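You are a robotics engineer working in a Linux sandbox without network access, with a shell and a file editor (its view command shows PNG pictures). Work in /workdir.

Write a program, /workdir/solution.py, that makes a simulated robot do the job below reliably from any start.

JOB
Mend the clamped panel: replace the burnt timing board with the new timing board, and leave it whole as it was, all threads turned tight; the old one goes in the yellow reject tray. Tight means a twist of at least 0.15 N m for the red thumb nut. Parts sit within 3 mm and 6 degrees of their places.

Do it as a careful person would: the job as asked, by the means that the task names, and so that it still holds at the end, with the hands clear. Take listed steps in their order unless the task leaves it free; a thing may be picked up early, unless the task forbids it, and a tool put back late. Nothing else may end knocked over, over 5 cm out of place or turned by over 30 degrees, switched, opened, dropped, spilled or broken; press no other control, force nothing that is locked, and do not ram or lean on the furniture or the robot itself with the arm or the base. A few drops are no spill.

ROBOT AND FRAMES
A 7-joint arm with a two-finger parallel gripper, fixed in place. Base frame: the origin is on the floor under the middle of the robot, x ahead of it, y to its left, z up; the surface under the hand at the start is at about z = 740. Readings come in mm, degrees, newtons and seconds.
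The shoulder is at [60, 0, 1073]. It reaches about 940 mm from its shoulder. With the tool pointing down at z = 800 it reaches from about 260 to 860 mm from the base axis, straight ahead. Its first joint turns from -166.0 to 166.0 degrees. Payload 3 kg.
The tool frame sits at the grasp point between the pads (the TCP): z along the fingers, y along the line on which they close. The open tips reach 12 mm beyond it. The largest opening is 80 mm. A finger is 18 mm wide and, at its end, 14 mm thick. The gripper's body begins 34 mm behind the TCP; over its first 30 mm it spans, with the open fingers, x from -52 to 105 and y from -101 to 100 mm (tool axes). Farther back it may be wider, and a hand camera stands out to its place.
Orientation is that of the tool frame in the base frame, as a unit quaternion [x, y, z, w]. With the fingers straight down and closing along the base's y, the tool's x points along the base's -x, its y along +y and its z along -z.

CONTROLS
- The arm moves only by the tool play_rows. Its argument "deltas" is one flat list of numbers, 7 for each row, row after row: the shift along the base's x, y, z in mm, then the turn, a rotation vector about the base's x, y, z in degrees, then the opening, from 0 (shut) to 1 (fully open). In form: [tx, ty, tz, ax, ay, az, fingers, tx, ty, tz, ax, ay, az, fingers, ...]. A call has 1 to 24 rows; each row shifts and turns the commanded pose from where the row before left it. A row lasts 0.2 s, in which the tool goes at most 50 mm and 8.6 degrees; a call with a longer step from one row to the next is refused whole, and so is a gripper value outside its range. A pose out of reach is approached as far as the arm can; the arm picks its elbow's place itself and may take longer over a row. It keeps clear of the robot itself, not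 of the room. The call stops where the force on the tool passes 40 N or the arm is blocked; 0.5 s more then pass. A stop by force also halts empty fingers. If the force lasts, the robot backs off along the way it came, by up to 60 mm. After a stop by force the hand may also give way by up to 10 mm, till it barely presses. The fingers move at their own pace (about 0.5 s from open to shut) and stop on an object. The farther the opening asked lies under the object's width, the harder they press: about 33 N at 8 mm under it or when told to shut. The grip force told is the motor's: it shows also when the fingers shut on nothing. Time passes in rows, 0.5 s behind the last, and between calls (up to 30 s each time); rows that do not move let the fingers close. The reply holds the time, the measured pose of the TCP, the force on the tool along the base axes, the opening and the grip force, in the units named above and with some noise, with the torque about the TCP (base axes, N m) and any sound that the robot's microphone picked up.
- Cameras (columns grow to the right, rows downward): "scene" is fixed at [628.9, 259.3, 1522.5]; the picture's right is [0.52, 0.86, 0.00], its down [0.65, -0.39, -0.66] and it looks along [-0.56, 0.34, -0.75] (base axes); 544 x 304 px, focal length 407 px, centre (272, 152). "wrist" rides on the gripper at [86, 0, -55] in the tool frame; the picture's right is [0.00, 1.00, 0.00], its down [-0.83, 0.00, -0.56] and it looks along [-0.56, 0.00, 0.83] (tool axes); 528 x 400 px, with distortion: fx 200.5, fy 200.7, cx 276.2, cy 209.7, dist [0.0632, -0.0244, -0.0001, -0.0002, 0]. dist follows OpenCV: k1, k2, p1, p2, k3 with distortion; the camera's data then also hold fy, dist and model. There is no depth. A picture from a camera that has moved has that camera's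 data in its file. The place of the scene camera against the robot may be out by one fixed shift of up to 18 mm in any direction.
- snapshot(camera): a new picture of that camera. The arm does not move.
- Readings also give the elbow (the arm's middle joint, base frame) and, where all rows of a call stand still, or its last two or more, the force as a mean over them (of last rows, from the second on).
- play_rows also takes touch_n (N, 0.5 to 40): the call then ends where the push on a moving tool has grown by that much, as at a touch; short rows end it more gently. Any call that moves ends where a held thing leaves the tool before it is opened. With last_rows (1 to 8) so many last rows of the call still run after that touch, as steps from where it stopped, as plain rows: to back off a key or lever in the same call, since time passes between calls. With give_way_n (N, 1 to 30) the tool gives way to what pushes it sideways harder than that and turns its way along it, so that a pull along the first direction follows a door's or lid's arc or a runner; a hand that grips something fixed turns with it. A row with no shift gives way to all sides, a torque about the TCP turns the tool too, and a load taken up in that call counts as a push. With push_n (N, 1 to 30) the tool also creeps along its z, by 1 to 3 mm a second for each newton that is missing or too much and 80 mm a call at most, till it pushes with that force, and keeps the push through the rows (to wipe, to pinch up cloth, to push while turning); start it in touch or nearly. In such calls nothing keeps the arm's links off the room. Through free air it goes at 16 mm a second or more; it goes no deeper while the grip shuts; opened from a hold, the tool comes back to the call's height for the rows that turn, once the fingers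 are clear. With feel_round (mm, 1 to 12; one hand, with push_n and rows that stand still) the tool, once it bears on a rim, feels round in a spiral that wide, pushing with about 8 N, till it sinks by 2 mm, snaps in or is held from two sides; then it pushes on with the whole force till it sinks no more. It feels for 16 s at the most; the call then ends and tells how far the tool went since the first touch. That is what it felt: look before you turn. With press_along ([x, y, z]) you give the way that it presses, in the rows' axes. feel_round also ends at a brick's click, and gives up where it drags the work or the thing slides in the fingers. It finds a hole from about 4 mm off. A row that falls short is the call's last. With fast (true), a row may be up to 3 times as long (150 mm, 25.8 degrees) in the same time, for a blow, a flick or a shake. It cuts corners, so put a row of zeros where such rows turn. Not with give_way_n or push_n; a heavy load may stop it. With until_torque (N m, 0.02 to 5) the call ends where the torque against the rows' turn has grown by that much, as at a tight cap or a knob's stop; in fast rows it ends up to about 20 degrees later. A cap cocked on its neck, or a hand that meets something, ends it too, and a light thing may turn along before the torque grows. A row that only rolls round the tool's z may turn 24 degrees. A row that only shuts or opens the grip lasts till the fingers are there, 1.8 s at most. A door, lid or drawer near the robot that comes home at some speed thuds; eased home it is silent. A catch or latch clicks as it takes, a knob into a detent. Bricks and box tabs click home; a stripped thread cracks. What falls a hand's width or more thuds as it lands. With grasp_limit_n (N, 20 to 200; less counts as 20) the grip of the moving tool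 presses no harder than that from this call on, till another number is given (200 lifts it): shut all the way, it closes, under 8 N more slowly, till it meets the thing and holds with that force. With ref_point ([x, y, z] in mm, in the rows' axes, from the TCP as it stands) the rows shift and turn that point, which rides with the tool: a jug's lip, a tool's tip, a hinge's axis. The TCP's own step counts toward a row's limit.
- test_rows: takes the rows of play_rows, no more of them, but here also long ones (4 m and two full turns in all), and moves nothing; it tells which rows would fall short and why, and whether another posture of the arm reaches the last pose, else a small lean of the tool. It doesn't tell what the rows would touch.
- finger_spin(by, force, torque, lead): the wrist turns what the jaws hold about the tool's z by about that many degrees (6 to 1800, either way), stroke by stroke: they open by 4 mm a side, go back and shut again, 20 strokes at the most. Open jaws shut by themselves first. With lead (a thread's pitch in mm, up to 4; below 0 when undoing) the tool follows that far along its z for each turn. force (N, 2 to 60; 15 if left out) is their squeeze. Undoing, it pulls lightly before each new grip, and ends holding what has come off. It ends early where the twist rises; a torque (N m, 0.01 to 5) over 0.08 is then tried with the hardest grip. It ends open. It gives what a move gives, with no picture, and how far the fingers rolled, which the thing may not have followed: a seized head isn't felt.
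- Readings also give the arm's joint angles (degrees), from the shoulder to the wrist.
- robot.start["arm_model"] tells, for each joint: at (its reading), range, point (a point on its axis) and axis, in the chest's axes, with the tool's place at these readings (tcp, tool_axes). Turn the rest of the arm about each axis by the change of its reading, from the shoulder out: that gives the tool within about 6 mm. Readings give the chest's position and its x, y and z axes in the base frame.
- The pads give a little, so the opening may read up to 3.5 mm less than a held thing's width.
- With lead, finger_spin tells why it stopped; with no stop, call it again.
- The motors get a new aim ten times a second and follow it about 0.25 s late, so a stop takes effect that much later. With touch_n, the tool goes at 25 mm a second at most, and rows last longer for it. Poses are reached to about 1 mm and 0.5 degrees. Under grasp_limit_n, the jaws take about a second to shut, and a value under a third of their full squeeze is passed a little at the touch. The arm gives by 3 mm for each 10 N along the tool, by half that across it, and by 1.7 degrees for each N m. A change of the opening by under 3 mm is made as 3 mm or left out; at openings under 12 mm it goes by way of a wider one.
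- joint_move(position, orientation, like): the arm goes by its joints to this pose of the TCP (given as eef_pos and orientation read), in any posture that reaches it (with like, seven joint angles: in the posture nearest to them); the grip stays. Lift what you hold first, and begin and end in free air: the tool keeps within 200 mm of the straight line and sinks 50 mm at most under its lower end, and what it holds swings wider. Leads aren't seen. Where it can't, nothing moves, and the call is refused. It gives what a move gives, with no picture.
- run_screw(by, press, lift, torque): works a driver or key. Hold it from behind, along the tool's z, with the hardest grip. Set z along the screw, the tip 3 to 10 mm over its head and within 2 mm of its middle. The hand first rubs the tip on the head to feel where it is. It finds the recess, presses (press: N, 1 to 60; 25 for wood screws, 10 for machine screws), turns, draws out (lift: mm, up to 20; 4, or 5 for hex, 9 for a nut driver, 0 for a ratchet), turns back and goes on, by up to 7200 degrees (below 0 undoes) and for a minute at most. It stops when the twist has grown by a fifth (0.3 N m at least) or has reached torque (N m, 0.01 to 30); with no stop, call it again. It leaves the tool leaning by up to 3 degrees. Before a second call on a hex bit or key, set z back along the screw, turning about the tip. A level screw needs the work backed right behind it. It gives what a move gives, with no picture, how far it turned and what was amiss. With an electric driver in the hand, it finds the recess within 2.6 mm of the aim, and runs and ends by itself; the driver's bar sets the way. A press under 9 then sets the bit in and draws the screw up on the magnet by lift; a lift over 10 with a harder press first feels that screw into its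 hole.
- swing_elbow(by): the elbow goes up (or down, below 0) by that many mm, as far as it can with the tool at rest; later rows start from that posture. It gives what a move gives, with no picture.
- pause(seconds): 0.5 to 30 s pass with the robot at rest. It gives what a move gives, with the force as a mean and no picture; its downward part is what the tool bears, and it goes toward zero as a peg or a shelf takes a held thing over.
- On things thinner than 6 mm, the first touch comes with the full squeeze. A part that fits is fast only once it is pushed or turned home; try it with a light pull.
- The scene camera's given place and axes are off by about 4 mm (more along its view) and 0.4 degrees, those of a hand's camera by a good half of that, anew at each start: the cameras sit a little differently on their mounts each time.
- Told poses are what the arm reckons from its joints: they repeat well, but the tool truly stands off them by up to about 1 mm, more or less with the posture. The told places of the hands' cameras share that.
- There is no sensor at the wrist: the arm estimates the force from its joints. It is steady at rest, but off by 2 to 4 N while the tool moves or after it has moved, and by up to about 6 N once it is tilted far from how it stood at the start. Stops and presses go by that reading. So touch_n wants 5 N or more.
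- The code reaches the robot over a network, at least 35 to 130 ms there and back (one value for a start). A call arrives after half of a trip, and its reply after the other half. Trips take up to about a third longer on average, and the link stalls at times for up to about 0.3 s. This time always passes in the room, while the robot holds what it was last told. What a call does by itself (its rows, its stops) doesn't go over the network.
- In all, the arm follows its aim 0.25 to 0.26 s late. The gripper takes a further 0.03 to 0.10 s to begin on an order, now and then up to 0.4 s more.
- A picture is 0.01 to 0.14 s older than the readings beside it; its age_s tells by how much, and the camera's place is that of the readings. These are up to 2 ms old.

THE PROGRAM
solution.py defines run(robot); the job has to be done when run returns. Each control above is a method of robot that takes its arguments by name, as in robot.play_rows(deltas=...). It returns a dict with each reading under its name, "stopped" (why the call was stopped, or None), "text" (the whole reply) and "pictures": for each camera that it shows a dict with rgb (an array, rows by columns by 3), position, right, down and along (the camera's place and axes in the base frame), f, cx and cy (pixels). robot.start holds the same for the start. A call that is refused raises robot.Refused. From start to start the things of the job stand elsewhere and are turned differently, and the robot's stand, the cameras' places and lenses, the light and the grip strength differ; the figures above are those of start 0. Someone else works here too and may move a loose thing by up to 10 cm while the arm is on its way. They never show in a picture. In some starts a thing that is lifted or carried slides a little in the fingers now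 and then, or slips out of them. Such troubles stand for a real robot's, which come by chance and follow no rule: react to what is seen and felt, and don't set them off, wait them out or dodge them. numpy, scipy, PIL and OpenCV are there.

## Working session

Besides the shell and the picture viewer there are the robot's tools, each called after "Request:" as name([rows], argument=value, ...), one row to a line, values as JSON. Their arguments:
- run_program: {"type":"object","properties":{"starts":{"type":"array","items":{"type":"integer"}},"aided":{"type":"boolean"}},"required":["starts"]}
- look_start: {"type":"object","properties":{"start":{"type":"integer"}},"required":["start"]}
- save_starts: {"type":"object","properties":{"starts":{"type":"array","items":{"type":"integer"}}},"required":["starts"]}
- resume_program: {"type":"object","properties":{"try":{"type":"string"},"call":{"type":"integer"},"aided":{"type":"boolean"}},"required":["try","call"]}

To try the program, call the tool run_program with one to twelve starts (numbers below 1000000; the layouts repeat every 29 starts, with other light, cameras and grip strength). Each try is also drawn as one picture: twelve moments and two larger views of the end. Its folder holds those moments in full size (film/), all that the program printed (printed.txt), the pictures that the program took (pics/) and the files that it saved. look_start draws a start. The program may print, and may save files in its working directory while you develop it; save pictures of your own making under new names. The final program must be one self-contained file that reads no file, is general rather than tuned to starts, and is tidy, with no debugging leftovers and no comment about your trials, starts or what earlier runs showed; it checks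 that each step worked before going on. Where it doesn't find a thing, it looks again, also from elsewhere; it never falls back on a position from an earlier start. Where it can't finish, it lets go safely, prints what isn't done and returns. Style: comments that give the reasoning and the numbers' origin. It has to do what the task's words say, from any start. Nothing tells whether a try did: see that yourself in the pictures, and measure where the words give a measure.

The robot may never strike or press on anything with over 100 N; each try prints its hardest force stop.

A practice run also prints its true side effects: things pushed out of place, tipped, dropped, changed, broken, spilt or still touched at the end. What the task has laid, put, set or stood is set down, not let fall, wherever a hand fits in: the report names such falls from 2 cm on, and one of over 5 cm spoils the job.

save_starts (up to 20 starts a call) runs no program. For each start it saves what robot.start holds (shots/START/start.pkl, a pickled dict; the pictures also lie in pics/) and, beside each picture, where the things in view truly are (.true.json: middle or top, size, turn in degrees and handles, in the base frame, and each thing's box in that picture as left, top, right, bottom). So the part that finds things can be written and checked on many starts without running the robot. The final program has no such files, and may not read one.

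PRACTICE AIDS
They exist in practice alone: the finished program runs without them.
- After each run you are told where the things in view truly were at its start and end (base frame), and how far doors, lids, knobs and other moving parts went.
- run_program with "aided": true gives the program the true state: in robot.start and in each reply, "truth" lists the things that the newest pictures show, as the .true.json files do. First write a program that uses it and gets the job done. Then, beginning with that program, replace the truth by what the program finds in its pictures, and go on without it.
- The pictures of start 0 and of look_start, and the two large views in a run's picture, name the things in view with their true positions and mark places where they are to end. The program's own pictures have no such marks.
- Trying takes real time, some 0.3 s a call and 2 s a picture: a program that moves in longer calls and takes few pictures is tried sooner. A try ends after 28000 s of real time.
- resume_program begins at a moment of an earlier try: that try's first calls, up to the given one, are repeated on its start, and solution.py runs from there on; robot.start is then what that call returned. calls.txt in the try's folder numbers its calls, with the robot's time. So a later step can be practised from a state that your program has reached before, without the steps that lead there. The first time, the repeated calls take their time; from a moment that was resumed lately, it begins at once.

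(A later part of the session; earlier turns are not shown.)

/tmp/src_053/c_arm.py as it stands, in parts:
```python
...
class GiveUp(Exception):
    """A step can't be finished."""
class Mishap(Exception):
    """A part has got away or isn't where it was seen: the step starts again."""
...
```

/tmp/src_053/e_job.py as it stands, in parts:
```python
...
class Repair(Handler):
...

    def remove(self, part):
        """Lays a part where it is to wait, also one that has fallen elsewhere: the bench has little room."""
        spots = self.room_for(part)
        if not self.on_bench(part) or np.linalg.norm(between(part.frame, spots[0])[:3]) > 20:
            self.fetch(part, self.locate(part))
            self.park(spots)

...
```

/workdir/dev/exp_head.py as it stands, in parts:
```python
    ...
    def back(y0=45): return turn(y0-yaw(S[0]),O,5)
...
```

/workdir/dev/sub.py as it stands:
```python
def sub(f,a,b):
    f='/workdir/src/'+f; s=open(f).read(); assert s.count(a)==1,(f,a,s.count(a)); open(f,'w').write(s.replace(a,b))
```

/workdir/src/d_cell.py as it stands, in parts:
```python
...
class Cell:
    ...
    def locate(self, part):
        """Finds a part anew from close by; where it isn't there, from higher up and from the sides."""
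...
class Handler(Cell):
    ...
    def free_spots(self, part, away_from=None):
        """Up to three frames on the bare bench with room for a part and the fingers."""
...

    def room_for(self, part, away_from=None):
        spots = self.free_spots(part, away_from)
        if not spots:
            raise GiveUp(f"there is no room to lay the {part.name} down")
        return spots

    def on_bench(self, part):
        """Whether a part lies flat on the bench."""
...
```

```bash
cd /workdir; cat runs/054_start236/printed.txt | head -30; tail -25 runs/054_start236/log.txt | cut -c1-220; cat dev/log.py; cat dev/sub.py; cat dev/sum
```

```text
end
[20 32s]       fit 1 n 5 blue d [-4.48  2.95  1.3  -0.54  2.64 -0.2 ] q 0.29
[20 32s]       fit 1 n 5 blue d [ 6.54 -5.52  0.88  0.03 -2.77 -1.12] q 0.25
[20 32s]       fit 1 n 5 blue d [-9.09  3.58 -4.66  6.52  0.62 -0.6 ] q 0.29
[20 32s]       fit 1 n 5 blue d [ 5.86 -6.85 -6.19  6.1   2.04 -0.95] q 0.21
[21 32s]       fit 1 n 1 orange d [0. 0. 0. 0. 0. 0.] q 0.00
[21 32s]       fit 1 n 1 orange d [-1.69  4.71  0.02  0.01 -0.01  0.03] q 1.00
[21 32s]       fit 1 n 1 orange d [0. 0. 0. 0. 0. 0.] q 0.00
[21 32s] >>> Done: find the panel and the parts
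[23 36s] spots right thumb nut [[-40.0, -226.0], [-64.0, -200.0], [-14.0, -202.0]]
[24 39s]    settled [ 0.2 -0.1 -0.4 -0.2  0.  -0.3] j3 27.0
[25 41s]    feel short -0.5 p [ 77.5 613.1 805.4] F [1.1, 0.1, -0.4]
[99 161s]       fit 1 n 2 red d [ 0.77  1.02  0.01 -0.02  0.28  0.01] q 0.72
[99 161s] holds right thumb nut g 0  tilt 0 w 25.2 in [ 0.  -0.2 15.5] sight [ 1.3 -0.2 15.5 -0.   0.3] TRUE in hand [-0.2  0.1  9.9] yaw 47 tilt 0
[102 170s]    feel short 0.6 p [ -9.5 387.1 756.3] F [1.6, -0.7, 0.2]
[104 172s] >>> Done: take off the right thumb nut
[106 175s] spots left thumb nut [[-100.0, -226.0], [-90.0, -192.0], [-54.0, -192.0]]
[107 177s]    settled [ 0.4 -0.5  0.1 -0.1  0.2  0.2] j3 31.9
[108 179s]    feel short 0.2 p [-17.2 613.2 806.1] F [0.4, 0.1, -0.1]
[172 282s]       fit 1 n 2 red d [-0.03  0.42  0.16 -0.07  0.61  0.04] q 0.51
[172 282s] holds left thumb nut g 0  tilt 0 w 25.2 in [ 0.  -0.3 15.5] sight [ 0.3 -0.3 15.3 -0.   0.6] TRUE in hand [-0.   0.1  9.7] yaw 45 tilt 0
[175 291s]    feel short 0.4 p [-69.9 387.1 756.2] F [0.1, -0.8, -0.1]
[177 293s] >>> Done: take off the left thumb nut
[179 296s] spots shield cover []
[179 296s] TRUTH [('board', [145.0, -196.0, 21.0], 0), ('cover', [-0.0, -22.0, 48.0], 3), (' link', [-30.0, -40.0, 40.0], 0), (' link', [30.0, -40.0, 40.0], 0), ('b nut', [-100.0, -226.0, 7.0], 0), ('b nut', [-68.0, -150
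[181 298s] >>> Stopped: there is no room to lay the shield cover down. Not done: take off the shield cover; take off the right cable link; take off the left cable link; spoil 0; mend 0; spoil 1; mend 1; spoil 2; mend 2; 


# ================= development layer =================
import pickle, json, traceback, os
np.set_printoptions(precision=2,suppress=True,linewidth=200)
_L=[]; _REC=[]; _VIEWS={}
def L(*a): _L.append(f"[{len(_REC)} {max([r[2].get('time',0) for r in _REC[-3:]] or [0]):.0f}s] "+' '.join(str(x) for x in a))
def _f(F): return np.r_[F[:3,3],yaw_of(F),tilt_of(F)]
class _Rec:
    def __init__(s,robot,replay=None,upto=0):
        s.r=robot; s.old=[]; s.dir=replay
        if replay:
            d=pickle.load(open(replay+'/rec.pkl','rb')); s.old=d['rec'][:upto]; s.start=d['start']
        else: s.start=robot.start
        s.Refused=robot.Refused
    def __getattr__(s,name):
        def call(**k):
            n=len(_REC)
            if n<len(s.old):
                nm,_,r=s.old[n]
                assert nm==name,(n,nm,name)
                r=dict(r); 
                if r.get('pictures'):
                    r['pictures']={c:dict(p,rgb=cv2.imdecode(p['png'],1)) for c,p in r['pictures'].items()}
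            else:
                k2=_inject(k) if name=='play_rows' else None
                r=getattr(s.r,name)(**(k2 or k))
                if k2: r=dict(r,stopped='injected drop')
            q=dict(r); q['pictures']={c:dict({a:b for a,b in p.items() if a!='rgb'},png=p['png'] if 'png' in p else cv2.imencode('.png',np.ascontiguousarray(p['rgb']))[1]) for c,p in (r.get('pictures') or {}).items()}
            _REC.append((name,k,q))
            if name=='play_rows':
                h=[x for x in r['text'].split('\n') if x.startswith('heard')]
                o={a:b for a,b in k.items() if a!='deltas'}
                if (r['stopped'] and not ('as much as was asked' in r['stopped'] and k.get('touch_n')==TOUCH)) or h or 'out of reach' in r['text']: L('   .',o,'p',r['eef_pos'],'F',r['ft_force'],'Tz',r['wrist_torque'][2],'w',r['grip_width'],(r['stopped'] or '')[:70],h,'OUT OF REACH' if 'out of reach' in r['text'] else '')
            return r
        return call
def _truth(part):
    key={'nut':'red thumb nut','link':'amber cable link','cover':'shield cover'}.get(part.name.split()[-1],part.name)
    for nm,k,r in _REC[::-1]:
        if nm=='snapshot':
            c=place(part.frame if part is not _CELL[0].held else _CELL[0].arm.tool@_CELL[0].in_hand,(part.blocks[0][0],part.blocks[0][1],part.top/2))
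            T=[t for t in r.get('truth') or [] if key in t['name'] and 'centre' in t]
            if not T: return ''
            t=min(T,key=lambda t:np.linalg.norm(c-t['centre'])); return f"| est-true {c-t['centre']} true yaw {t['yaw']} tilt {t.get('tilt')}"
_CELL=[None]
def _wrap(cls,name,after):
    f=getattr(cls,name)
    def g(self,*a,**k):
        r=f(self,*a,**k); after(self,r,*a,**k); return r
    setattr(cls,name,g)
_fit=fit
def fit(views,outlines,frame,slack,*a,**k):
    r=_fit(views,outlines,frame,slack,*a,**k); L('      fit',len(views),'n',len(outlines),outlines[0].tint,'d',between(frame,r[0]),'q %.2f'%r[1]); return r
def _look(s,v): _VIEWS[len(_REC)]=dict(mount=s.mount.copy(),told=v.told,tool=s.arm.tool,w=s.arm.width,panel=s.panel,parts={p.name:(p.frame if p is not s.held or s.in_hand is None else s.arm.tool@s.in_hand) for p in s.parts},held=s.held and s.held.name)
_wrap(Cell,'look',_look)
def _th(s):
    key={'nut':'red thumb nut','link':'amber cable link','cover':'shield cover'}.get(s.held.name.split()[-1],s.held.name)
    T=[t for t in _REC[-1][2].get('truth') or [] if key in t['name'] and 'centre' in t]
    if not T: return ''
    t=min(T,key=lambda t:np.linalg.norm(s.arm.tool[:3,3]-t['centre']))
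    return f"TRUE in hand {place(inverse(s.arm.tool),t['centre']).round(1)} yaw {wrap(t['yaw']-yaw_of(s.arm.tool)):.0f} tilt {t.get('tilt')}"
def _h(F): return np.r_[F[:3,3],wrap(yaw_of(F)),tilt_of(F)].round(1)
_wrap(Cell,'survey',lambda s,r,*a: L('survey panel',_f(s.panel),'mount',s.mount))
_wrap(Cell,'locate',lambda s,r,p: L('located',p.name,_f(inverse(s.panel)@p.frame),_truth(p)))
_wrap(Handler,'close_on',lambda s,r,p,g: L('holds',p.name,'g',g.rank,'touch' if g.by_touch else '','tilt %.0f'%tilt_of(s.arm.tool),'w',s.arm.width,'in',s.in_hand[:3,3].round(1),'sight',_h(s.as_seen),_th(s)))
_wrap(Handler,'check_hold',lambda s,r: L('hold check',s.held.name,'doubt %.1f'%r[1],'sight',_h(s.as_seen),_th(s)))
_wrap(Repair,'line_up',lambda s,r,*a: L('lined up; tool home',_f(r)))
_wrap(Arm,'feel',lambda s,r,*a: L('   feel short %.1f'%r,'p',s.tool[:3,3],'F',s.reply['ft_force']))
_wrap(Handler,'free_spots',lambda s,r,p,*a: L('spots',p.name,[np.round((inverse(s.panel)@x)[:2,3]).tolist() for x in r]))
_print=print
def print(*a): L('>>>',*a); (_print(f'[{len(_REC)}]',*a) if not str(a[0]).startswith('Done') else None)
_wrap(Arm,'take_posture',lambda s,r,h: L('posture',r,s.reply['eef_pos'],s.reply['joint angles'],s.reply['elbow'],s.reply['stopped']))
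_wrap(Arm,'settle',lambda s,r,t: L('   settled',(between(s.tool,t).reshape(2,3)@t[:3,:3]).ravel().round(1),'j3',s.reply['joint angles'][2]))
_wrap(Repair,'is_tight',lambda s,r: L('tight?',r,['%.2f'%(a[2]['wrist_torque'][2]-b[2]['wrist_torque'][2]) for a,b in zip(_REC[-12:],_REC[-11:]) if len(a[1].get('deltas',[]))==28 and len(b[1].get('deltas',[]))==7]))
_wrap(Cell,'map_bench',lambda s,r: _VIEWS[len(_REC)].update(map=True))
_ins=Repair.insert
def _scan(s,home,height,spread,goes_in):
    arm=s.arm; nm=s.held.name; out=[]
    tool=s.line_up(home,height); ax=tool[:3,:3]
    h={'nut':8,'link':7,'cover':31,'board':32}[nm.split()[-1]]
    for u in (0,1):
        for d in (-2.4,-1.6,-.8,0,.8,1.6,2.4):
            T=moved(tool,np.r_[ax[:,u]*d,0,0,0]); arm.settle(lifted(T,h)); e=(arm.tool[:3,3]-tool[:3,3])@ax
            short=arm.feel(lifted(T,max(0,h-12)),0 if h>12 else 2,2)+max(0,h-12)
            out.append('(%.1f %.1f):%.0f'%(e[0],e[1],short)); arm.shift(tool[2,3]+h-arm.aim[2,3],4)
        out.append('|')
    L('SCAN',nm,' '.join(out)); arm.shift(4)
    return _ins(s,home,height,spread,goes_in)
SCAN=False
Repair.insert=lambda *a: (_scan if SCAN else _ins)(*a)
DROP={}; BUDGET={}
_D=dict(budget=None,rng=None,done=set(),step='')
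def _arm_drop(s,r,p,g):
    if _D['rng'] is None: _D['rng']=np.random.default_rng(int(np.asarray(s.robot.start['pictures']['wrist']['rgb'],np.int64).sum()))
    key=(_D['step'],p.name); _D['budget']=None
    if key not in _D['done'] and _D['rng'].random()<DROP.get(p.name.split()[-1],0): _D['budget']=int(_D['rng'].integers(*BUDGET.get(p.name.split()[0],(5,22))))
    _D['done'].add(key)
_wrap(Handler,'close_on',_arm_drop)
_att=Repair.attempt
def _attempt(s,name,step): _D['step']=name; return _att(s,name,step)
Repair.attempt=_attempt
def _inject(k):
    j=_CELL[0]
    if _D['budget'] is None or not j or not j.held or not j.arm.held_width or k.get('touch_n',14)!=14: return None
    R=np.array(k['deltas']).reshape(-1,7); b=_D['budget']
    if b>=len(R): _D['budget']-=len(R); return None
    _D['budget']=None; R=np.vstack([R,np.zeros((2,7))])[:min(b+2,20)]; R[-2:,6]=(j.arm.width+8)/80
    L('INJECT',j.held.name)
    return dict(deltas=np.vstack([R,np.zeros((4,7))]).ravel().tolist())
def _lost(s):
    for nm,k,r in _REC[::-1]:
        if nm=='snapshot':
            L('TRUTH',[(t['name'][-5:],place(inverse(s.panel),t['centre']).round().tolist(),t.get('tilt')) for t in r.get('truth') or [] if any(w in t['name'] for w in ('nut','link','cover','ing board')) and 'leaf' not in t['name'] and 'centre' in t]); return
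_lgs=Repair.let_go_safely
def _lgs2(s): _lost(s); _lgs(s)
Repair.let_go_safely=_lgs2
REPLAY=None
def run(robot):
    rec=_Rec(robot,*REPLAY) if REPLAY else _Rec(robot)
    try:
        job=Repair(rec); _CELL[0]=job; job.carry_out(); _print('end')
    except Exception:
        L(traceback.format_exc()); _print(traceback.format_exc()[-900:])
    finally:
        open('log.txt','w').write('\n'.join(_L)+'\n')
        pickle.dump(dict(start=rec.start,rec=_REC,views=_VIEWS),open('rec.pkl','wb'))
CROSS=False
_init=Repair.__init__
def _init2(s,robot):
    _init(s,robot)
    if CROSS and int(np.asarray(robot.start['pictures']['wrist']['rgb'],np.int64).sum())%2:
        L('>>> While CROSS'); f=s.fit_link
        def g(link):
            if len(link.grasps)==2: link.grasps=link.grasps[1:]
            return f(link)
        s.fit_link=g
Repair.__init__=_init2

CYCLES=0
_steps=Repair.steps
def _steps2(s):
    S=_steps(s)
    if not CYCLES: return S
    def quiet(f):
        def g():
            old=dict(DROP); DROP.clear()
            try: f()
            finally: DROP.update(old)
        return g
    def back_on():
        s.new_board,keep=s.old_board,s.new_board
        try: s.fit_board()
        finally: s.new_board=keep
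    def back_off():
        b=s.new_board; s.fetch(b,s.locate(b)); s.park([lifted(s.rest.frame,s.rest.top)])
    out=S[:6]
    for i in range(CYCLES):
        out+=[(f'reject {i}',s.reject_board)]+([(f'undo reject {i}',quiet(back_on))] if i<CYCLES-1 else [])
    for i in range(CYCLES):
        out+=[(f'fit {i}',s.fit_board)]+([(f'undo fit {i}',quiet(back_off))] if i<CYCLES-1 else [])
    return out+S[8:10]
Repair.steps=_steps2
def sub(f,a,b):
    f='/workdir/src/'+f; s=open(f).read(); assert s.count(a)==1,(f,a,s.count(a)); open(f,'w').write(s.replace(a,b))
#!/bin/bash
# sum RUN : mishaps and what followed
for d in /workdir/runs/$1_*; do echo "== $(basename $d)"; grep -v "      fit" $d/log.txt | awk '/>>> While|>>> Stopped|TRUTH|Traceback|Error/{print; w=1; next} w&&/located/{print; w=0}' | sed 's/  */ /g; s/\[ /[/g; s/While trying to //; s/ [0-9]*s\]/]/; s/>>> //; s/| est-true \[[^]]*\]//; s/\(\.[0-9]\)[0-9]*/\1/g; s/Not done.*//' | cut -c1-${W:-150}; done
```

```bash
cd /workdir; cat src/b_parts.py
```

```text
# ---------------------------------------------------------------- the panel and its parts
# Sizes are in mm and were measured on the parts. The panel's frame lies on the bench under the
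# middle between the two studs, with x along them and y toward the back. A part's frame lies at
# its foot. A block is (x, y, length, width, top): the room that something takes up.

SIDES = (1, -1)
STUD_X, STUD_TIP = 47.0, 61.0
CLAMPS = [(124.0 * side, y) for side in SIDES for y in (-86.0, 66.0)]
PANEL_TOP, CLAMP_TOP, STRIP_TOP, SINK_TOP = 20.0, 22.6, 32.5, 65.0
PANEL_EDGE = -93.0         # y of the base's front edge
FRONT, RIGHT = -90.0, 0.0  # directions in the panel's frame
MAKESHIFT = 3              # the rank from which a grasp isn't good enough to fit a part with

PANEL_OUTLINES = (
    [box(x, y, CLAMP_TOP, 27.3, 27.3, "orange", (5, 5), wall=None) for x, y in CLAMPS]
    + [ring(x, y, CLAMP_TOP + 1.2, 4.0, "not orange", 12) for x, y in CLAMPS]
    + [box(84 * side, -54.8, STRIP_TOP, 32.4, 16, "green", (5, 2), ("+y", "+x" if side > 0 else "-x"))
       for side in SIDES])
PANEL_COLOURS = {"green": [(0, -55, 200, 16, STRIP_TOP)],
                 "orange": [(x, y, 28, 28, 24) for x, y in CLAMPS]}
PANEL_BLOCKS = ([(0, -10, 268, 172, PANEL_TOP), (0, -10, 268, 182, 8.5)]  # the base and its foot
                + PANEL_COLOURS["green"] + PANEL_COLOURS["orange"]
                + [block for side in SIDES for block in (
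                    (30 * side, -52, 32, 9, 36.5),        # the strip's sockets
                    (30 * side, -27, 6, 6, 31.5),         # posts under the board
                    (STUD_X * side, 0, 12, 12, 31.5),
                    (STUD_X * side, 0, 5, 5, STUD_TIP))])


def corners(block, foot=0.0):
    x, y, length, width, top = block
    return [(x + i * length / 2, y + j * width / 2, z) for i in SIDES for j in SIDES for z in (foot, top)]


def net(xs, ys, zs, spacing):
    """Points through a box, at most `spacing` apart."""
    axes = [np.linspace(low, high, int(np.ceil(abs(high - low) / spacing)) + 1) for low, high in (xs, ys, zs)]
    return np.stack(np.meshgrid(*axes), -1).reshape(-1, 3)


class Grasp:
    """Where the tool takes a part (part's frame), how far it opens, and the width it then reads.

    The fingertips reach 12 mm under the tool's point. A grasp `by_touch` sets them down on the part.
    `lean` turns the tool about its own x and y. The higher its `rank`, the less a grasp is liked.
    """

    def __init__(self, x, y, z, yaw, opening, width, rank=0, by_touch=False, lean=(0, 0)):
        self.tool = pose(x, y, z, yaw) @ DOWN @ moved(np.eye(4), [0, 0, 0, *lean, 0])
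        self.opening, self.width, self.rank, self.by_touch = opening, width, rank, by_touch


@dataclass
class Shape:
    """A thing as it lies one way up: how it looks, and how it is taken."""

    outlines: list
    patch: tuple         # its colour, and that patch's middle, length, width and direction
    blocks: list
    grasps: list         # the usual one first
    period: int = 360    # the turn after which it is the same again; 0 for a round part
    topple: tuple = ()   # of a wrong way up: how far beyond an edge and over it it is let go, to turn over

    @property
    def top(self):
        return max(block[4] for block in self.blocks)

    @property
    def small(self):
        return self.patch[2] < 40

    def points(self):
        """A net of points over its underside, in its own frame."""
        x, y, length, width, _ = self.blocks[0]
        return net((x - length / 2, x + length / 2), (y - width / 2, y + width / 2), (0, 0), 8)

    def corners(self):
        return [corner for block in self.blocks for corner in corners(block)]

    def apart(self, one, other):
        """How far its corners move, at the most, from one frame to the other."""
        if not self.period:
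            axis = [(0, 0, 0), (0, 0, self.top)]
            return np.linalg.norm(place(one, axis) - place(other, axis), axis=1).max()
        return min(np.linalg.norm(place(one @ pose(yaw=turn), self.corners()) - place(other, self.corners()),
                                  axis=1).max() for turn in range(0, 360, self.period))


class Part:
    """A loose thing: where it belongs and where it was last seen. All else is told by its present shape."""

    def __init__(self, name, shapes, home=None, facing=FRONT, parking=(0, -170)):
        self.name = name
        self.shapes, self.shape = shapes, shapes[0]  # the right way up first
        self.home = home        # its frame in the panel's
        self.facing = facing    # the side on which the hand's camera is best kept
        self.parking = parking  # about where it can wait, in the panel's frame
        self.frame = None
        self.astray = False     # it has fallen, and `frame` is only a guess
        self.failed = []        # the tool's poses in which it couldn't be taken

    def __getattr__(self, name):
        return getattr(self.shape, name)


def thumb_nut(name, side, parking):
    """A red disc on a narrower boss. The fingertips end level with the disc's lower edge."""
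    def arch(y, radius, xs):
        """The edge of one of its round faces, when it stands on its rim."""
        rise = np.sqrt(radius ** 2 - np.square(xs))
        return Outline([(x, y, 12.3 + z) for x, z in zip(xs, rise)], [(0, np.sign(y), 0)] * len(xs), "red", 2 * rise)

    hole, blocks = ring(0, 0, 14, 2.55, "dark", 10), [(0, 0, 24, 24, 14)]
    upright = Shape([ring(0, 0, 14, 12.5, "red", 32, wall=9.5), hole], ("red", (0, 0, 10), 29, 25, 0),
                    blocks, [Grasp(0, 0, 15.5, 0, 34, 24.3)], 0)
    upside_down = Shape([ring(0, 0, 9.5, 12.5, "red", 32, wall=9.5), hole], ("red", (0, 0, 6), 29, 25, 0),
                        blocks, [Grasp(0, 0, 14, 0, 34, 24.3)], 0, (7, 1))
    on_rim = Shape([box(0, 2.2, 16, 25, 9.5, "red", (0, 6), ("+x", "-x"), wall=8), arch(7, 12.5, range(-10, 11, 2)),
                    arch(-2.5, 12.5, (-11, -10, -9, 9, 10, 11)), arch(-7, 7, range(-5, 6, 2))],
                   ("red", (0, 0, 12), 25, 18, 0), [(0, 0, 24, 14, 24.5)],
                   [Grasp(0, y, 21.5, yaw, 34, 24.3, bool(y)) for y in (0, 7, -4) for yaw in (-90, 90)]
                   + [Grasp(x, 0, 21.5, yaw, 26, 13.5, 2) for x in (5, -5) for yaw in (0, 180)], 360, (3, 1))
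    return Part(name, [upright, upside_down, on_rim], pose(STUD_X * side, 0, 50), FRONT, parking)


def cable_link(name, side, parking):
    """An amber plate on two plugs. It is taken by the plugs' backs, else across them; there the
    fingertips have to stay higher, or they bear on the sockets' ends before it is home."""
    def off_middle(z, rank):
        """Grasps for a tight corner: toward the plugs' ends, or across one plug. A link that leans
        steeply on something is taken by its upper edge, with the hand 30 degrees nearer to upright."""
        for way in SIDES:
            yield Grasp(7 * way, 0, z, RIGHT, 39, 30.1, rank)
            yield Grasp(0, 10 * way, z, FRONT, 34, 25.2, rank)
        yield Grasp(-13, 0, 15.5, RIGHT, 39, 30.1, rank + 1, lean=(0, 30))
        yield Grasp(0, 16, 15.5, FRONT, 34, 25.2, rank + 1, lean=(0, 30))

    blocks = [(0, 0, 26, 31, 9)]
    upright = Shape([box(0, 0, 9, 26.2, 30.9, "orange", (10, 10), wall=1.6)], ("orange", (0, 0, 9), 31, 26, 90),
                    blocks, [Grasp(0, 0, 15.5, RIGHT, 39, 30.1), Grasp(0, 0, 18, FRONT, 34, 25.2, 1),
                             *off_middle(16, MAKESHIFT)], 180)
    plugs = [outline for y, inner, outer in ((12.2, "-y", "+y"), (-12.2, "+y", "-y")) for outline in (
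        box(0, y, 9, 26, 6.5, "not orange", (8, 0), (inner,), wall=7),
        box(0, y, 9, 26, 6.5, "dark", (6, 3), (outer, "+x", "-x"), wall=None))]
    upside_down = Shape([box(0, 0, 2, 26, 14, "orange", (0, 8), ("+x", "-x"), wall=2)] + plugs,
                        ("orange", (0, 0, 3), 26, 18, 0), blocks,
                        [Grasp(0, 0, 15, RIGHT, 39, 30.1), *off_middle(15, 1)], 180, (7, 15))
    on_edge = Shape([box(3, 0, 26, 3, width, "orange", (0, width // 3), (face,), wall=26)
                     for width, face in ((31, "+x"), (18, "-x"))]
                    + [box(-1, y, 26, 7, 6.5, "dark", (4, 3), ("-x", outer), wall=26)
                       for y, outer in ((12.2, "+y"), (-12.2, "-y"))],
                    ("orange", (3, 0, 16), 31, 10, 90), [(0, 0, 9, 31, 26)],
                    [Grasp(0, 0, 27, yaw, 39, 30.1) for yaw in (0, 180)], 360, (3, 1))
    return Part(name, [upright, upside_down, on_edge], pose(30 * side, -39.8, 35), RIGHT, parking)


def shield_cover():
    """It is taken by its black heat sink, whose finned back gives no clean edge."""
    outlines = ([box(0, -12, 32, 30, 40, "dark", (6, 6), ("+x", "-x", "-y"), wall=15),
                 box(0, -22, 17, 127.5, 85.5, "grey", (10, 7), weight=0.5)]
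                + [ring(STUD_X * side, 0, 17, 2.8, "dark", 10) for side in SIDES])
    shape = Shape(outlines, ("black", (0, -12, 24), 46, 32, 90), [(0, -22, 128, 86, 17), (0, -12, 30, 40, 32)],
                  [Grasp(0, -12, 31, FRONT, 42, 29.7)])
    return Part("shield cover", [shape], pose(0, 0, 33), FRONT, (-74, -134))


def board_grasps():
    """A board is taken across its edges where it lies high, and by a socket's ends where it lies flat.

    For one that has fallen askew there are makeshifts: the hand half a turn round, off the middle,
    or leaning against the board by up to 16 degrees, which the pads' friction still holds.
    """
    for flip in (0, 1):
        for x, (roll, pitch) in itertools.product((0, -36, 36), ((0, 0), (0, 16), (0, -16), (14, 0), (-14, 0))):
            # Under a roll one edge lies 6 mm farther down the pads, so they go that much deeper.
            yield Grasp(x, -10, 8.5 - 6 * bool(roll), RIGHT + 180 * flip, 62, 48.8,
                        flip + MAKESHIFT * bool(x or roll or pitch), lean=(roll, pitch))
        for side, (y, pitch) in itertools.product(SIDES, ((0, 0), (7, 0), (0, 16), (0, -16))):
            # Under a pitch the fingertips touch 2 mm sooner, with one corner.
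            yield Grasp(-30 * side, y - 28, 14.1 + 2 * bool(pitch), FRONT + 180 * flip, 38, 30.8,
                        1 + flip + MAKESHIFT * bool(y or pitch), True, (0, pitch))


def timing_board(name, colour, facing):
    outlines = ([box(0, -9.9, 1.8, 111.7, 50.1, colour, (14, 8))]
                + [ring(STUD_X * side, 0, 1.7, 6.1, "cream", 16) for side in SIDES]
                + [box(30 * side, -28, 4.5, 27, 8.2, "cream", (5, 1), ("+y", "-y"), weight=0.3)
                   for side in SIDES])
    blocks = [(0, -10, 112, 50, 1.6)] + [(30 * side, -28, 31, 9, 5) for side in SIDES]
    shape = Shape(outlines, (colour, (0, -12.3, 1.6), 111, 45, 0), blocks, list(board_grasps()))
    return Part(name, [shape], pose(0, 0, 31.5), facing)


def board_rest():
    """The new board comes on its two ribs. It is never looked for: it lies under that board."""
    blocks = [(0, -10, 110, 60, 4)] + [(32 * side, -10, 8, 44, 18) for side in SIDES]
    return Part("board rest", [Shape([], ("pink", (0, -10, 4), 110, 60, 0), blocks, [])])


def reject_tray():
    walls = [wall for side in SIDES for wall in ((55 * side, 0, 5, 160, 22), (0, 77.5 * side, 115, 5, 22))]
    return Part("reject tray", [Shape([box(0, 0, 22, 115, 160, "orange", (12, 16), wall=None)],
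                                      ("yellow", (0, 0, 16), 160, 115, 90), [(0, 0, 115, 160, 4)] + walls, [], 180)])
```

```bash
cd /workdir; grep -n "room_for" src/*.py; python - <<'E'
exec(open('dev/sub.py').read())
sub('d_cell.py','''    def room_for(self, part, away_from=None):
        spots = self.free_spots(part, away_from)
        if not spots:
            raise GiveUp(f"there is no room to lay the {part.name} down")
        return spots

''','')
sub('e_job.py','''    def remove(self, part):
''','''    def room_for(self, part):
        """Spots where a part can wait. The cover fits in few places, so small parts that someone
        has moved into its way are first put back."""
        spots = self.free_spots(part)
        if not spots and not part.small:
            for other in filter(self.on_bench, self.nuts + self.links):
                self.locate(other)
                self.remove(other)
            spots = self.free_spots(part)
        if not spots:
            raise Mishap(f"there is no room to lay the {part.name} down")
        return spots

    def remove(self, part):
''')
E
dev/mk.sh 054_start236 177; sed -n 174,182p runs/054_start236/calls.txt | cut -c1-120
```

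```text
src/d_cell.py:498:    def room_for(self, part, away_from=None):
src/e_job.py:133:        spots = self.room_for(part)
src/e_job.py:141:        spots = self.room_for(nut)
174 288.0 s play_rows
175 291.0 s play_rows
176 292.3 s play_rows
177 293.3 s play_rows
178 295.5 s play_rows
179 295.6 s snapshot
180 296.6 s play_rows
181 298.4 s play_rows
```

Request:
resume_program(try="054_start236", call=177, aided=true)

```text
start 236: the program ran to its end; ended at 787 s after 319 calls; force stops 0; side effects: none; picture: runs/055_start236/film.png
truly, at the start (base frame, mm): new timing board middle [175.0, 417.0, 761.0], turned -18.0 degrees; shield cover middle [30.0, 591.0, 789.0], turned 0.0 degrees; amber cable link middle [0.0, 573.0, 780.0], turned 0.0 degrees; amber cable link middle [60.0, 573.0, 780.0], turned 0.0 degrees; red thumb nut middle [-17.0, 613.0, 797.0], turned 0.0 degrees; red thumb nut middle [77.0, 613.0, 797.0], turned 0.0 degrees; yellow reject tray top [270.0, 633.0, 744.0], turned 180.0 degrees; small brown carton left bottom flap middle [480.0, 443.0, 748.0], turned to 0.0 degrees (shut 90.0, open 0.0); small brown carton front bottom flap middle [515.0, 439.0, 742.0], turned to 0.0 degrees (shut 90.0, open 0.0); board rest middle [175.0, 417.0, 749.0], turned -18.0 degrees; small brown carton left wall middle [480.0, 523.0, 748.0], turned to 2.0 degrees (shut 90.0, open 0.0); small brown carton middle [515.0, 523.0, 742.0], turned 0.0 degrees; small brown carton left top flap middle [480.0, 603.0, 748.0], turned to 0.0 degrees (shut 90.0, open 0.0)
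truly, at the end (base frame, mm): shield cover middle [30.0, 591.0, 789.0], turned 0.0 degrees; amber cable link middle [0.0, 573.0, 780.0], turned 0.0 degrees; amber cable link middle [60.0, 573.0, 780.0], turned 0.0 degrees; red thumb nut middle [-17.0, 613.0, 797.0], turned 34.0 degrees; red thumb nut middle [77.0, 613.0, 797.0], turned 26.0 degrees; burnt timing board middle [270.0, 632.0, 747.0], turned 88.0 degrees; yellow reject tray top [270.0, 633.0, 744.0], turned 180.0 degrees; yellow reject tray middle [270.0, 633.0, 751.0], turned 0.0 degrees; timing board leaflet middle [122.0, 874.0, 873.0], turned -13.0 degrees; board rest middle [175.0, 417.0, 749.0], turned -18.0 degrees; clear lens middle [-188.0, 668.0, 755.0], turned 180.0 degrees; clear lens middle [-188.0, 713.0, 755.0], turned 180.0 degrees; push rivet middle [-188.0, 758.0, 751.0], turned 180.0 degrees; clear lens middle [-232.0, 668.0, 755.0], turned 180.0 degrees; corner guide middle [-188.0, 803.0, 760.0], turned 0.0 degrees; clear lens middle [-232.0, 713.0, 755.0], turned 180.0 degrees
truly, parts that move: small brown carton left bottom flap turns from 90 (shut) to 0 (open) degrees: 0 at the start, 0 to 0 on the way, 0 at the end; small brown carton front bottom flap turns from 90 (shut) to 0 (open) degrees: 0 at the start, 0 to 0 on the way, 0 at the end; small brown carton left wall turns from 90 (shut) to 0 (open) degrees: 2 at the start, 2 to 2 on the way, 2 at the end; small brown carton left top flap turns from 90 (shut) to 0 (open) degrees: 0 at the start, 0 to 0 on the way, 0 at the end; small brown carton front top flap turns from 90 (shut) to 0 (open) degrees: 0 at the start, 0 to 0 on the way, 0 at the end
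end
```

```bash
cd /workdir; grep -v "      fit" runs/055_start236/log.txt | grep -E "spots|located|>>>" | sed -n 4,22p | cut -c1-170
```

```text
[106 175s] spots left thumb nut [[-100.0, -226.0], [-90.0, -192.0], [-54.0, -192.0]]
[177 293s] >>> Done: take off the left thumb nut
[179 299s] spots shield cover []
[183 304s] located right thumb nut [ -69.1  -149.76   -0.56   46.89    3.39] | est-true [-0.36  0.41 -0.26] true yaw -59.0 tilt 0
[185 306s] spots right thumb nut [[-40.0, -226.0], [-14.0, -202.0], [-50.0, -192.0]]
[187 309s] located right thumb nut [ -69.15 -150.25    0.18   46.96    3.17] | est-true [-0.43 -0.09  0.47] true yaw -59.0 tilt 0
[200 326s] located left thumb nut [-100.4  -225.54    0.15  -90.24    0.38] | est-true [-0.06  0.52  0.4 ] true yaw -45.0 tilt 0
[202 329s] spots left thumb nut [[-100.0, -226.0], [-90.0, -192.0], [-54.0, -192.0]]
[203 329s] spots shield cover [[-74.0, -138.0], [-38.0, -134.0], [-2.0, -134.0]]
[205 332s] located shield cover [-0.22  0.78 32.81 -0.15  2.9 ] | est-true [0.08 0.1  0.07] true yaw 0.0 tilt 3
[217 348s] >>> Done: take off the shield cover
[219 350s] spots right cable link [[18.0, -164.0], [28.0, -198.0], [52.0, -154.0]]
[221 354s] located right cable link [ 29.93 -39.8   35.32  -0.04   0.38] | est-true [0.19 0.32 0.17] true yaw 0.0 tilt 0
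[236 374s] >>> Done: take off the right cable link
[238 377s] spots left cable link [[56.0, -164.0], [56.0, -200.0], [250.0, -166.0]]
[240 381s] located left cable link [-29.91 -39.68  35.4   -0.01   0.28] | est-true [0.36 0.41 0.29] true yaw 0.0 tilt 0
[251 397s] >>> Done: take off the left cable link
[253 401s] located reject tray [240.06  20.11  -0.14  -0.07   0.22] | est-true [0.27 0.36 0.12] true yaw 0.0 tilt 0
[255 404s] located burnt timing board [-0.07 -0.08 31.63  0.05  0.74] | est-true [ 0.21  0.   -0.59] true yaw 0.0 tilt 0
```

```bash
cd /workdir; cat src/a_core.py
```

```text
"""Mends the clamped panel: swaps its burnt timing board for the new one.

The thumb nuts, the shield cover and the two cable links come off and wait on the bench; the burnt
board goes into the reject tray; then all is built up again round the new board. Each part is found
in the hand camera's pictures just before it is taken, by fitting its known outline to the edges.
Lengths are in mm, angles in degrees, forces in N.
"""
import copy
import itertools
from dataclasses import dataclass
from functools import partial

import cv2
import numpy as np
from scipy.ndimage import map_coordinates
from scipy.spatial.transform import Rotation

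# ---------------------------------------------------------------- poses

def pose(x=0.0, y=0.0, z=0.0, yaw=0.0):
    """A level frame as a 4 x 4 matrix."""
    frame = np.eye(4)
    frame[:3, :3] = Rotation.from_euler("z", yaw, degrees=True).as_matrix()
    frame[:3, 3] = x, y, z
    return frame


DOWN = np.diag([1.0, -1.0, -1.0, 1.0])  # turns a level frame into a tool that points down


def moved(frame, step):
    """The frame shifted by step[:3] and turned about its origin by step[3:] (base axes)."""
    new = frame.copy()
    new[:3, :3] = Rotation.from_rotvec(step[3:], degrees=True).as_matrix() @ frame[:3, :3]
    new[:3, 3] += step[:3]
    return new


def lifted(frame, height):
    return moved(frame, [0, 0, height, 0, 0, 0])


def between(start, end):
    """The step that moved() needs to get from one frame to the other."""
    turn = Rotation.from_matrix(end[:3, :3] @ start[:3, :3].T).as_rotvec(degrees=True)
    return np.r_[end[:3, 3] - start[:3, 3], turn]


def place(frame, points):
    return np.asarray(points, float) @ frame[:3, :3].T + frame[:3, 3]


def inverse(frame):
    return np.linalg.inv(frame)


def yaw_of(frame):
    return np.degrees(np.arctan2(frame[1, 0], frame[0, 0]))


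def tilt_of(frame):
    return np.degrees(np.arccos(np.clip(abs(frame[2, 2]), 0, 1)))


def wrap(angle, period=360.0):
    return (angle + period / 2) % period - period / 2


def grid(half_x, half_y, cell):
    """Points of the xy plane round the origin, with rows along y and columns along x."""
    x, y = np.meshgrid(*(np.arange(-half, half + cell / 2, cell) for half in (half_x, half_y)))
    return np.stack([x, y, 0 * x], -1)


# ---------------------------------------------------------------- pictures

# Weights of red, green and blue that make a part stand out from what lies round it.
TINTS = {
    "orange": (1, 0, -1), "not orange": (-1, 0, 1), "red": (1, -1, 0), "blue": (-1, 0, 1),
    "green": (-1, 1, 0), "cream": (1, 0, 0), "dark": (-0.4, -0.4, -0.2), "grey": (0.4, 0.4, 0.2),
}


def camera_of(picture):
    frame = np.eye(4)
    frame[:3] = np.column_stack([picture[key] for key in ("right", "down", "along", "position")])
    return frame


class View:
    """One picture with its camera's told frame. `mount` is that frame's error in its own axes."""

    def __init__(self, picture, told, mount=np.zeros(6), tool=None, opening=0.0):
        self.rgb = np.asarray(picture["rgb"], np.float32)
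        self.told = told
        self.camera = self.told @ moved(np.eye(4), mount)
        self.focal = np.array([picture["f"], picture.get("fy", picture["f"])], float)
        self.centre = np.array([picture["cx"], picture["cy"]], float)
        self.dist = np.array(picture.get("dist", np.zeros(5)), float)
        self.tool = tool
        self.tints = {}
        self.clear = np.ones(self.rgb.shape[:2], np.uint8)
        if tool is not None:
            self._mask_hand(opening)

    def _mask_hand(self, opening):
        """Blanks the gripper's body and the fingers, which slant outward from the pads."""
        self.clear[int(0.94 * len(self.clear)):] = 0
        for side in (1, -1):
            for piece in (((10.5, 2, 13), (-8, 2, 14)), ((-2, 8, 16), (-34, 16, 29))):
                self.blank(place(self.tool, [(x, side * (opening / 2 + y), z) for z, *ys in piece
                                             for y in ys for x in (-9.5, 9.5)]))

    def blank(self, points):
        """Takes what lies behind a body with these corners out of the picture."""
        pixels = self.project(points).clip(-2000, 2000).round().astype(np.int32)
        cv2.fillConvexPoly(self.clear, cv2.convexHull(pixels), 0)

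    def project(self, points, camera=None):
        local = place(inverse(self.camera if camera is None else camera), points)
        xy = local[..., :2] / np.maximum(local[..., 2:], 1e-6)
        x, y = xy[..., 0], xy[..., 1]
        # The lens formula folds back beyond the picture's corners (r * r = 3), so it is held there.
        r2 = np.minimum(x * x + y * y, 3.0)
        k1, k2, p1, p2, k3 = self.dist
        xy = xy * (1 + r2 * (k1 + r2 * (k2 + r2 * k3)) + 2 * (p1 * y + p2 * x).clip(-0.1, 0.1))[..., None]
        return (xy + r2[..., None] * [p2, p1]) * self.focal + self.centre

    def on_level(self, pixels, z):
        """Where the sight lines of these pixels meet the height z (those that do)."""
        lens = np.array([[self.focal[0], 0, self.centre[0]], [0, self.focal[1], self.centre[1]], [0, 0, 1]])
        if not len(pixels):
            return np.zeros((0, 3))
        flat = cv2.undistortPoints(np.array(pixels, float)[:, None], lens, self.dist)[:, 0]
        rays = np.column_stack([flat, np.ones(len(flat))]) @ self.camera[:3, :3].T
        rays = rays[rays[:, 2] < -0.05]
        return self.camera[:3, 3] + rays * (z - self.camera[2, 3]) / rays[:, 2:]

    def shows(self, pixels):
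        """Which of these pixels lie in the picture and aren't hidden by the hand."""
        height, width = self.clear.shape
        u, v = np.moveaxis(np.round(pixels).clip(-1, 10000).astype(int), -1, 0)
        inside = (u >= 0) & (u < width) & (v >= 0) & (v < height)
        return inside & (self.clear[v.clip(0, height - 1), u.clip(0, width - 1)] > 0)

    def tint(self, name):
        if name not in self.tints:
            self.tints[name] = cv2.GaussianBlur(self.rgb @ np.float32(TINTS[name]), (0, 0), 0.7)
        return self.tints[name]

    def from_above(self, frame, half_x, half_y, cell):
        """The frame's xy plane as a map (rows along y, columns along x), and where it is seen."""
        pixels = self.project(place(frame, grid(half_x, half_y, cell))).clip(-9, 9999)
        rgb = cv2.remap(self.rgb, pixels.astype(np.float32), None, cv2.INTER_LINEAR)
        return rgb, self.shows(pixels)


# ---------------------------------------------------------------- outlines and their fit

EDGE_NOISE = 0.7  # pixels; more than one edge point's scatter, since neighbours err alike
GOOD_FIT = 0.5    # share of an outline that has to be met; shade and other parts hide some of it
POOR_FIT = 0.35   # what is enough where the part is expected anyway


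class Outline:
    """Points along an edge of a part, across which a tint falls outward.

    `wall` is the depth of a wall of the same colour under the edge: where that wall faces
    the camera, the visible border is its foot. None leaves those points out.
    """

    def __init__(self, points, normals, tint, wall=0.0, weight=1.0):
        self.points, self.normals = np.array(points, float), np.array(normals, float)
        self.tint, self.wall, self.weight = tint, wall, weight


def ring(x, y, z, radius, tint, count=16, **options):
    angles = np.arange(count) * 2 * np.pi / count
    normals = np.column_stack([np.cos(angles), np.sin(angles), 0 * angles])
    return Outline(np.array([x, y, z]) + radius * normals, normals, tint, **options)


def box(x, y, z, length, width, tint, counts=(8, 8), sides=("+x", "-x", "+y", "-y"), **options):
    points, normals = [], []
    for side in sides:
        axis, sign = "xy".index(side[1]), float(side[0] + "1")
        size = np.array([length, width, 0.0])
        normal, along = sign * np.eye(3)[axis], np.eye(3)[1 - axis]
        for share in (np.arange(counts[1 - axis]) + 1) / (counts[1 - axis] + 1) - 0.5:
            points.append(np.array([x, y, z]) + size * (normal / 2 + share * along))
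            normals.append(normal)
    return Outline(points, normals, tint, **options)


def find_edges(view, outlines, frame, reach):
    """Looks for each outline point's edge within `reach` pixels across it.

    Gives the points (part axes), the picture's directions across the edge, the edge's place
    along these, its weight, and the number of points that should have been seen.
    """
    found, expected = [], 0
    offsets = np.arange(-np.ceil(reach) - 1, np.ceil(reach) + 1.1, 0.5)
    eye = place(inverse(frame), view.camera[:3, 3])
    for outline in outlines:
        points, normals = outline.points.copy(), outline.normals
        facing = np.sum((eye - points) * normals, 1) > 0
        if outline.wall is not None:
            points[:, 2] -= facing * outline.wall
        pixels = view.project(place(frame, points))
        along = view.project(place(frame, points + 0.2 * np.cross(normals, [0, 0, 1]))) - pixels
        along /= np.linalg.norm(along, axis=1, keepdims=True) + 1e-9
        across = along[:, ::-1] * [1, -1]
        outward = view.project(place(frame, points + 0.2 * normals)) - pixels
        across *= np.sign(np.sum(across * outward, 1))[:, None]
        seen = view.shows(pixels) & view.shows(pixels + 2 * across) & view.shows(pixels - 2 * across)
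        if outline.wall is None:
            seen &= ~facing
        line = pixels[:, None] + offsets[:, None] * across[:, None]
        profile = np.mean([map_coordinates(view.tint(outline.tint), (line + s * along[:, None]).T[::-1],
                                           order=1, mode="nearest").T for s in (-0.7, 0.7)], 0)
        fall = profile[:, :-2] - profile[:, 2:]
        if outline.tint == "grey":  # bare metal is lighter or darker than its ground, by the light
            fall = abs(fall)
        # Of two like edges the nearer one counts.
        best = np.argmax((fall * (1 - 0.5 * (offsets[1:-1] / offsets[-1]) ** 2))[:, 1:-1], 1) + 1
        before, peak, after = (fall[np.arange(len(best)), best + i] for i in (-1, 0, 1))
        shift = offsets[best + 1] + 0.25 * (after - before) / np.maximum(2 * peak - before - after, 1e-6)
        good = seen & (peak > 3.5) & (peak >= np.maximum(before, after))  # 3.5 levels is over the grain
        weight = outline.weight * np.clip(peak / 10, 0, 1)
        rows = np.column_stack([points, across, np.sum(pixels * across, 1) + shift, weight])
        found.append(rows[good])
        expected += seen.sum()
    found = np.vstack(found)
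    return found[:, :3], found[:, 3:5], found[:, 5], found[:, 6], expected


def fit(views, outlines, frame, slack, reaches=(7, 4, 2.5), mount_slack=None):
    """Moves a frame till its outlines lie on the pictures' edges.

    `slack` tells how far the frame may be off (three shifts in mm, three turns in degrees).
    With `mount_slack` the camera's mount is fitted too. Gives the frame, the share of the
    outline that was met within a pixel, and the mount.
    """
    slack = np.r_[slack, mount_slack] if mount_slack is not None else np.array(slack, float)
    change, share = np.zeros(len(slack)), 0.0

    def misses(change):
        trial = moved(frame, change[:6])
        cameras = [v.told @ moved(np.eye(4), change[6:]) if len(change) > 6 else None for v in views]
        return np.concatenate([np.sum(view.project(place(trial, points), camera) * across, 1) - edge
                               for view, camera, (points, across, edge, _, _)
                               in zip(views, cameras, edges)])

    for reach in reaches:
        edges = [find_edges(view, outlines, moved(frame, change[:6]), reach) for view in views]
        weights = np.concatenate([edge[3] for edge in edges])
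        if len(weights) < 12:
            return frame, 0.0, change[6:]
        for _ in range(5):  # Gauss-Newton; edges far off the rest count for little
            miss = misses(change)
            slopes = np.column_stack([(misses(change + 0.01 * unit) - miss) / 0.01
                                      for unit in np.eye(len(change))])
            weighted = slopes.T * weights / (1 + (miss / (reach / 4)) ** 2) / EDGE_NOISE ** 2
            change = change - np.linalg.solve(weighted @ slopes + np.diag(slack ** -2),
                                              weighted @ miss + change * slack ** -2)
        if len(change) > 6:
            for view in views:
                view.camera = view.told @ moved(np.eye(4), change[6:])
        share = np.sum(abs(misses(change)) < 1.0) / sum(edge[4] for edge in edges)
    return moved(frame, change[:6]), share, change[6:]


# Hue range (degrees) and least saturation of each colour, wide enough for shade and colour cast.
COLOURS = {"red": (-18, 13, 0.42), "orange": (15, 43, 0.55), "yellow": (35, 66, 0.62),
           "green": (125, 180, 0.35), "blue": (203, 240, 0.62)}


def coloured(rgb, colour):
    """Where a picture has that colour. Black is what is under half as bright as its surroundings."""
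    hue, saturation, value = cv2.split(cv2.cvtColor(cv2.GaussianBlur(rgb, (0, 0), 0.7), cv2.COLOR_RGB2HSV))
    if colour == "black":
        return value < 0.5 * cv2.morphologyEx(value, cv2.MORPH_CLOSE, np.ones((45, 45), np.uint8))
    low, high, least = COLOURS[colour]
    return ((hue - low) % 360 < high - low) & (saturation > least) & (value > 18)


def patches(view, frame, colour, length, width, radius, count):
    """Where a frame's plane shows a rectangle of that colour and size best: frames along its length."""
    cell = 1.0 if length < 60 else 2.0
    rgb, seen = view.from_above(frame, radius, radius, cell)
    mask = np.uint8(coloured(rgb, colour) & seen)
    if length > 60:  # fills in what a board carries: chips, a label, and a burn mark 35 mm wide
        mask = cv2.morphologyEx(mask, cv2.MORPH_CLOSE, cv2.getStructuringElement(cv2.MORPH_ELLIPSE, (21, 21)))
    # What is hidden speaks a little against a patch, both inside it and round it.
    inside = np.where(seen, mask, 0.3).astype(np.float32)
    outside = np.where(seen, inside, 0.15).astype(np.float32)
    half = int((np.hypot(length, width) / 2 + 9) / cell)
    y, x = np.mgrid[-half:half + 1, -half:half + 1] * cell
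    scores, angles = [], np.arange(0, 180, 6 if length > 60 else 12)
    for angle in np.radians(angles):
        beyond = np.maximum(abs(x * np.cos(angle) + y * np.sin(angle)) - length / 2,
                            abs(y * np.cos(angle) - x * np.sin(angle)) - width / 2)
        core, rim = np.float32(beyond < 0), np.float32((beyond > 0) & (beyond < 6))
        scores.append(cv2.filter2D(inside, -1, core / core.sum(), borderType=cv2.BORDER_CONSTANT)
                      - cv2.filter2D(outside, -1, rim / rim.sum(), borderType=cv2.BORDER_REPLICATE))
    best, which = np.max(scores, 0), np.argmax(scores, 0)
    found = []
    while len(found) < count and best.max() > 0.28:
        row, column = np.unravel_index(np.argmax(best), best.shape)
        found.append(frame @ pose(column * cell - radius, row * cell - radius, 0, angles[which[row, column]]))
        cv2.circle(best, (int(column), int(row)), int(0.8 * width / cell), 0, -1)
    return found


def fit_silhouette(view, patch, colour, length, width):
    """Moves and tilts a patch's frame till the rectangle covers the blot of that colour which lies
    there. The blot is filled in, so that no inner edge misleads the fit and it can reach far."""
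    outline = box(0, 0, 0, length, width, "blot")
    mask = np.uint8(coloured(view.rgb, colour)) & view.clear
    labels = cv2.connectedComponents(cv2.morphologyEx(mask, cv2.MORPH_CLOSE, np.ones((3, 3), np.uint8)))[1]
    pixels = view.project(place(patch, outline.points)).clip(-2000, 2000).astype(np.int32)
    counts = np.bincount(labels[cv2.fillConvexPoly(0 * mask, cv2.convexHull(pixels), 1) & mask > 0], minlength=1)
    blot = cv2.findNonZero(np.isin(labels, np.flatnonzero(counts > 0.1 * counts.max())) & mask)
    if blot is None:
        return patch
    sketch = copy.copy(view)
    filled = cv2.fillConvexPoly(0 * mask, cv2.convexHull(blot), 100)
    sketch.tints = {"blot": cv2.GaussianBlur(np.float32(filled), (0, 0), 1)}
    return fit([sketch], [outline], patch, (25, 25, 25, length / 5, length / 5, 15), (30, 20, 12, 6))[0]
```

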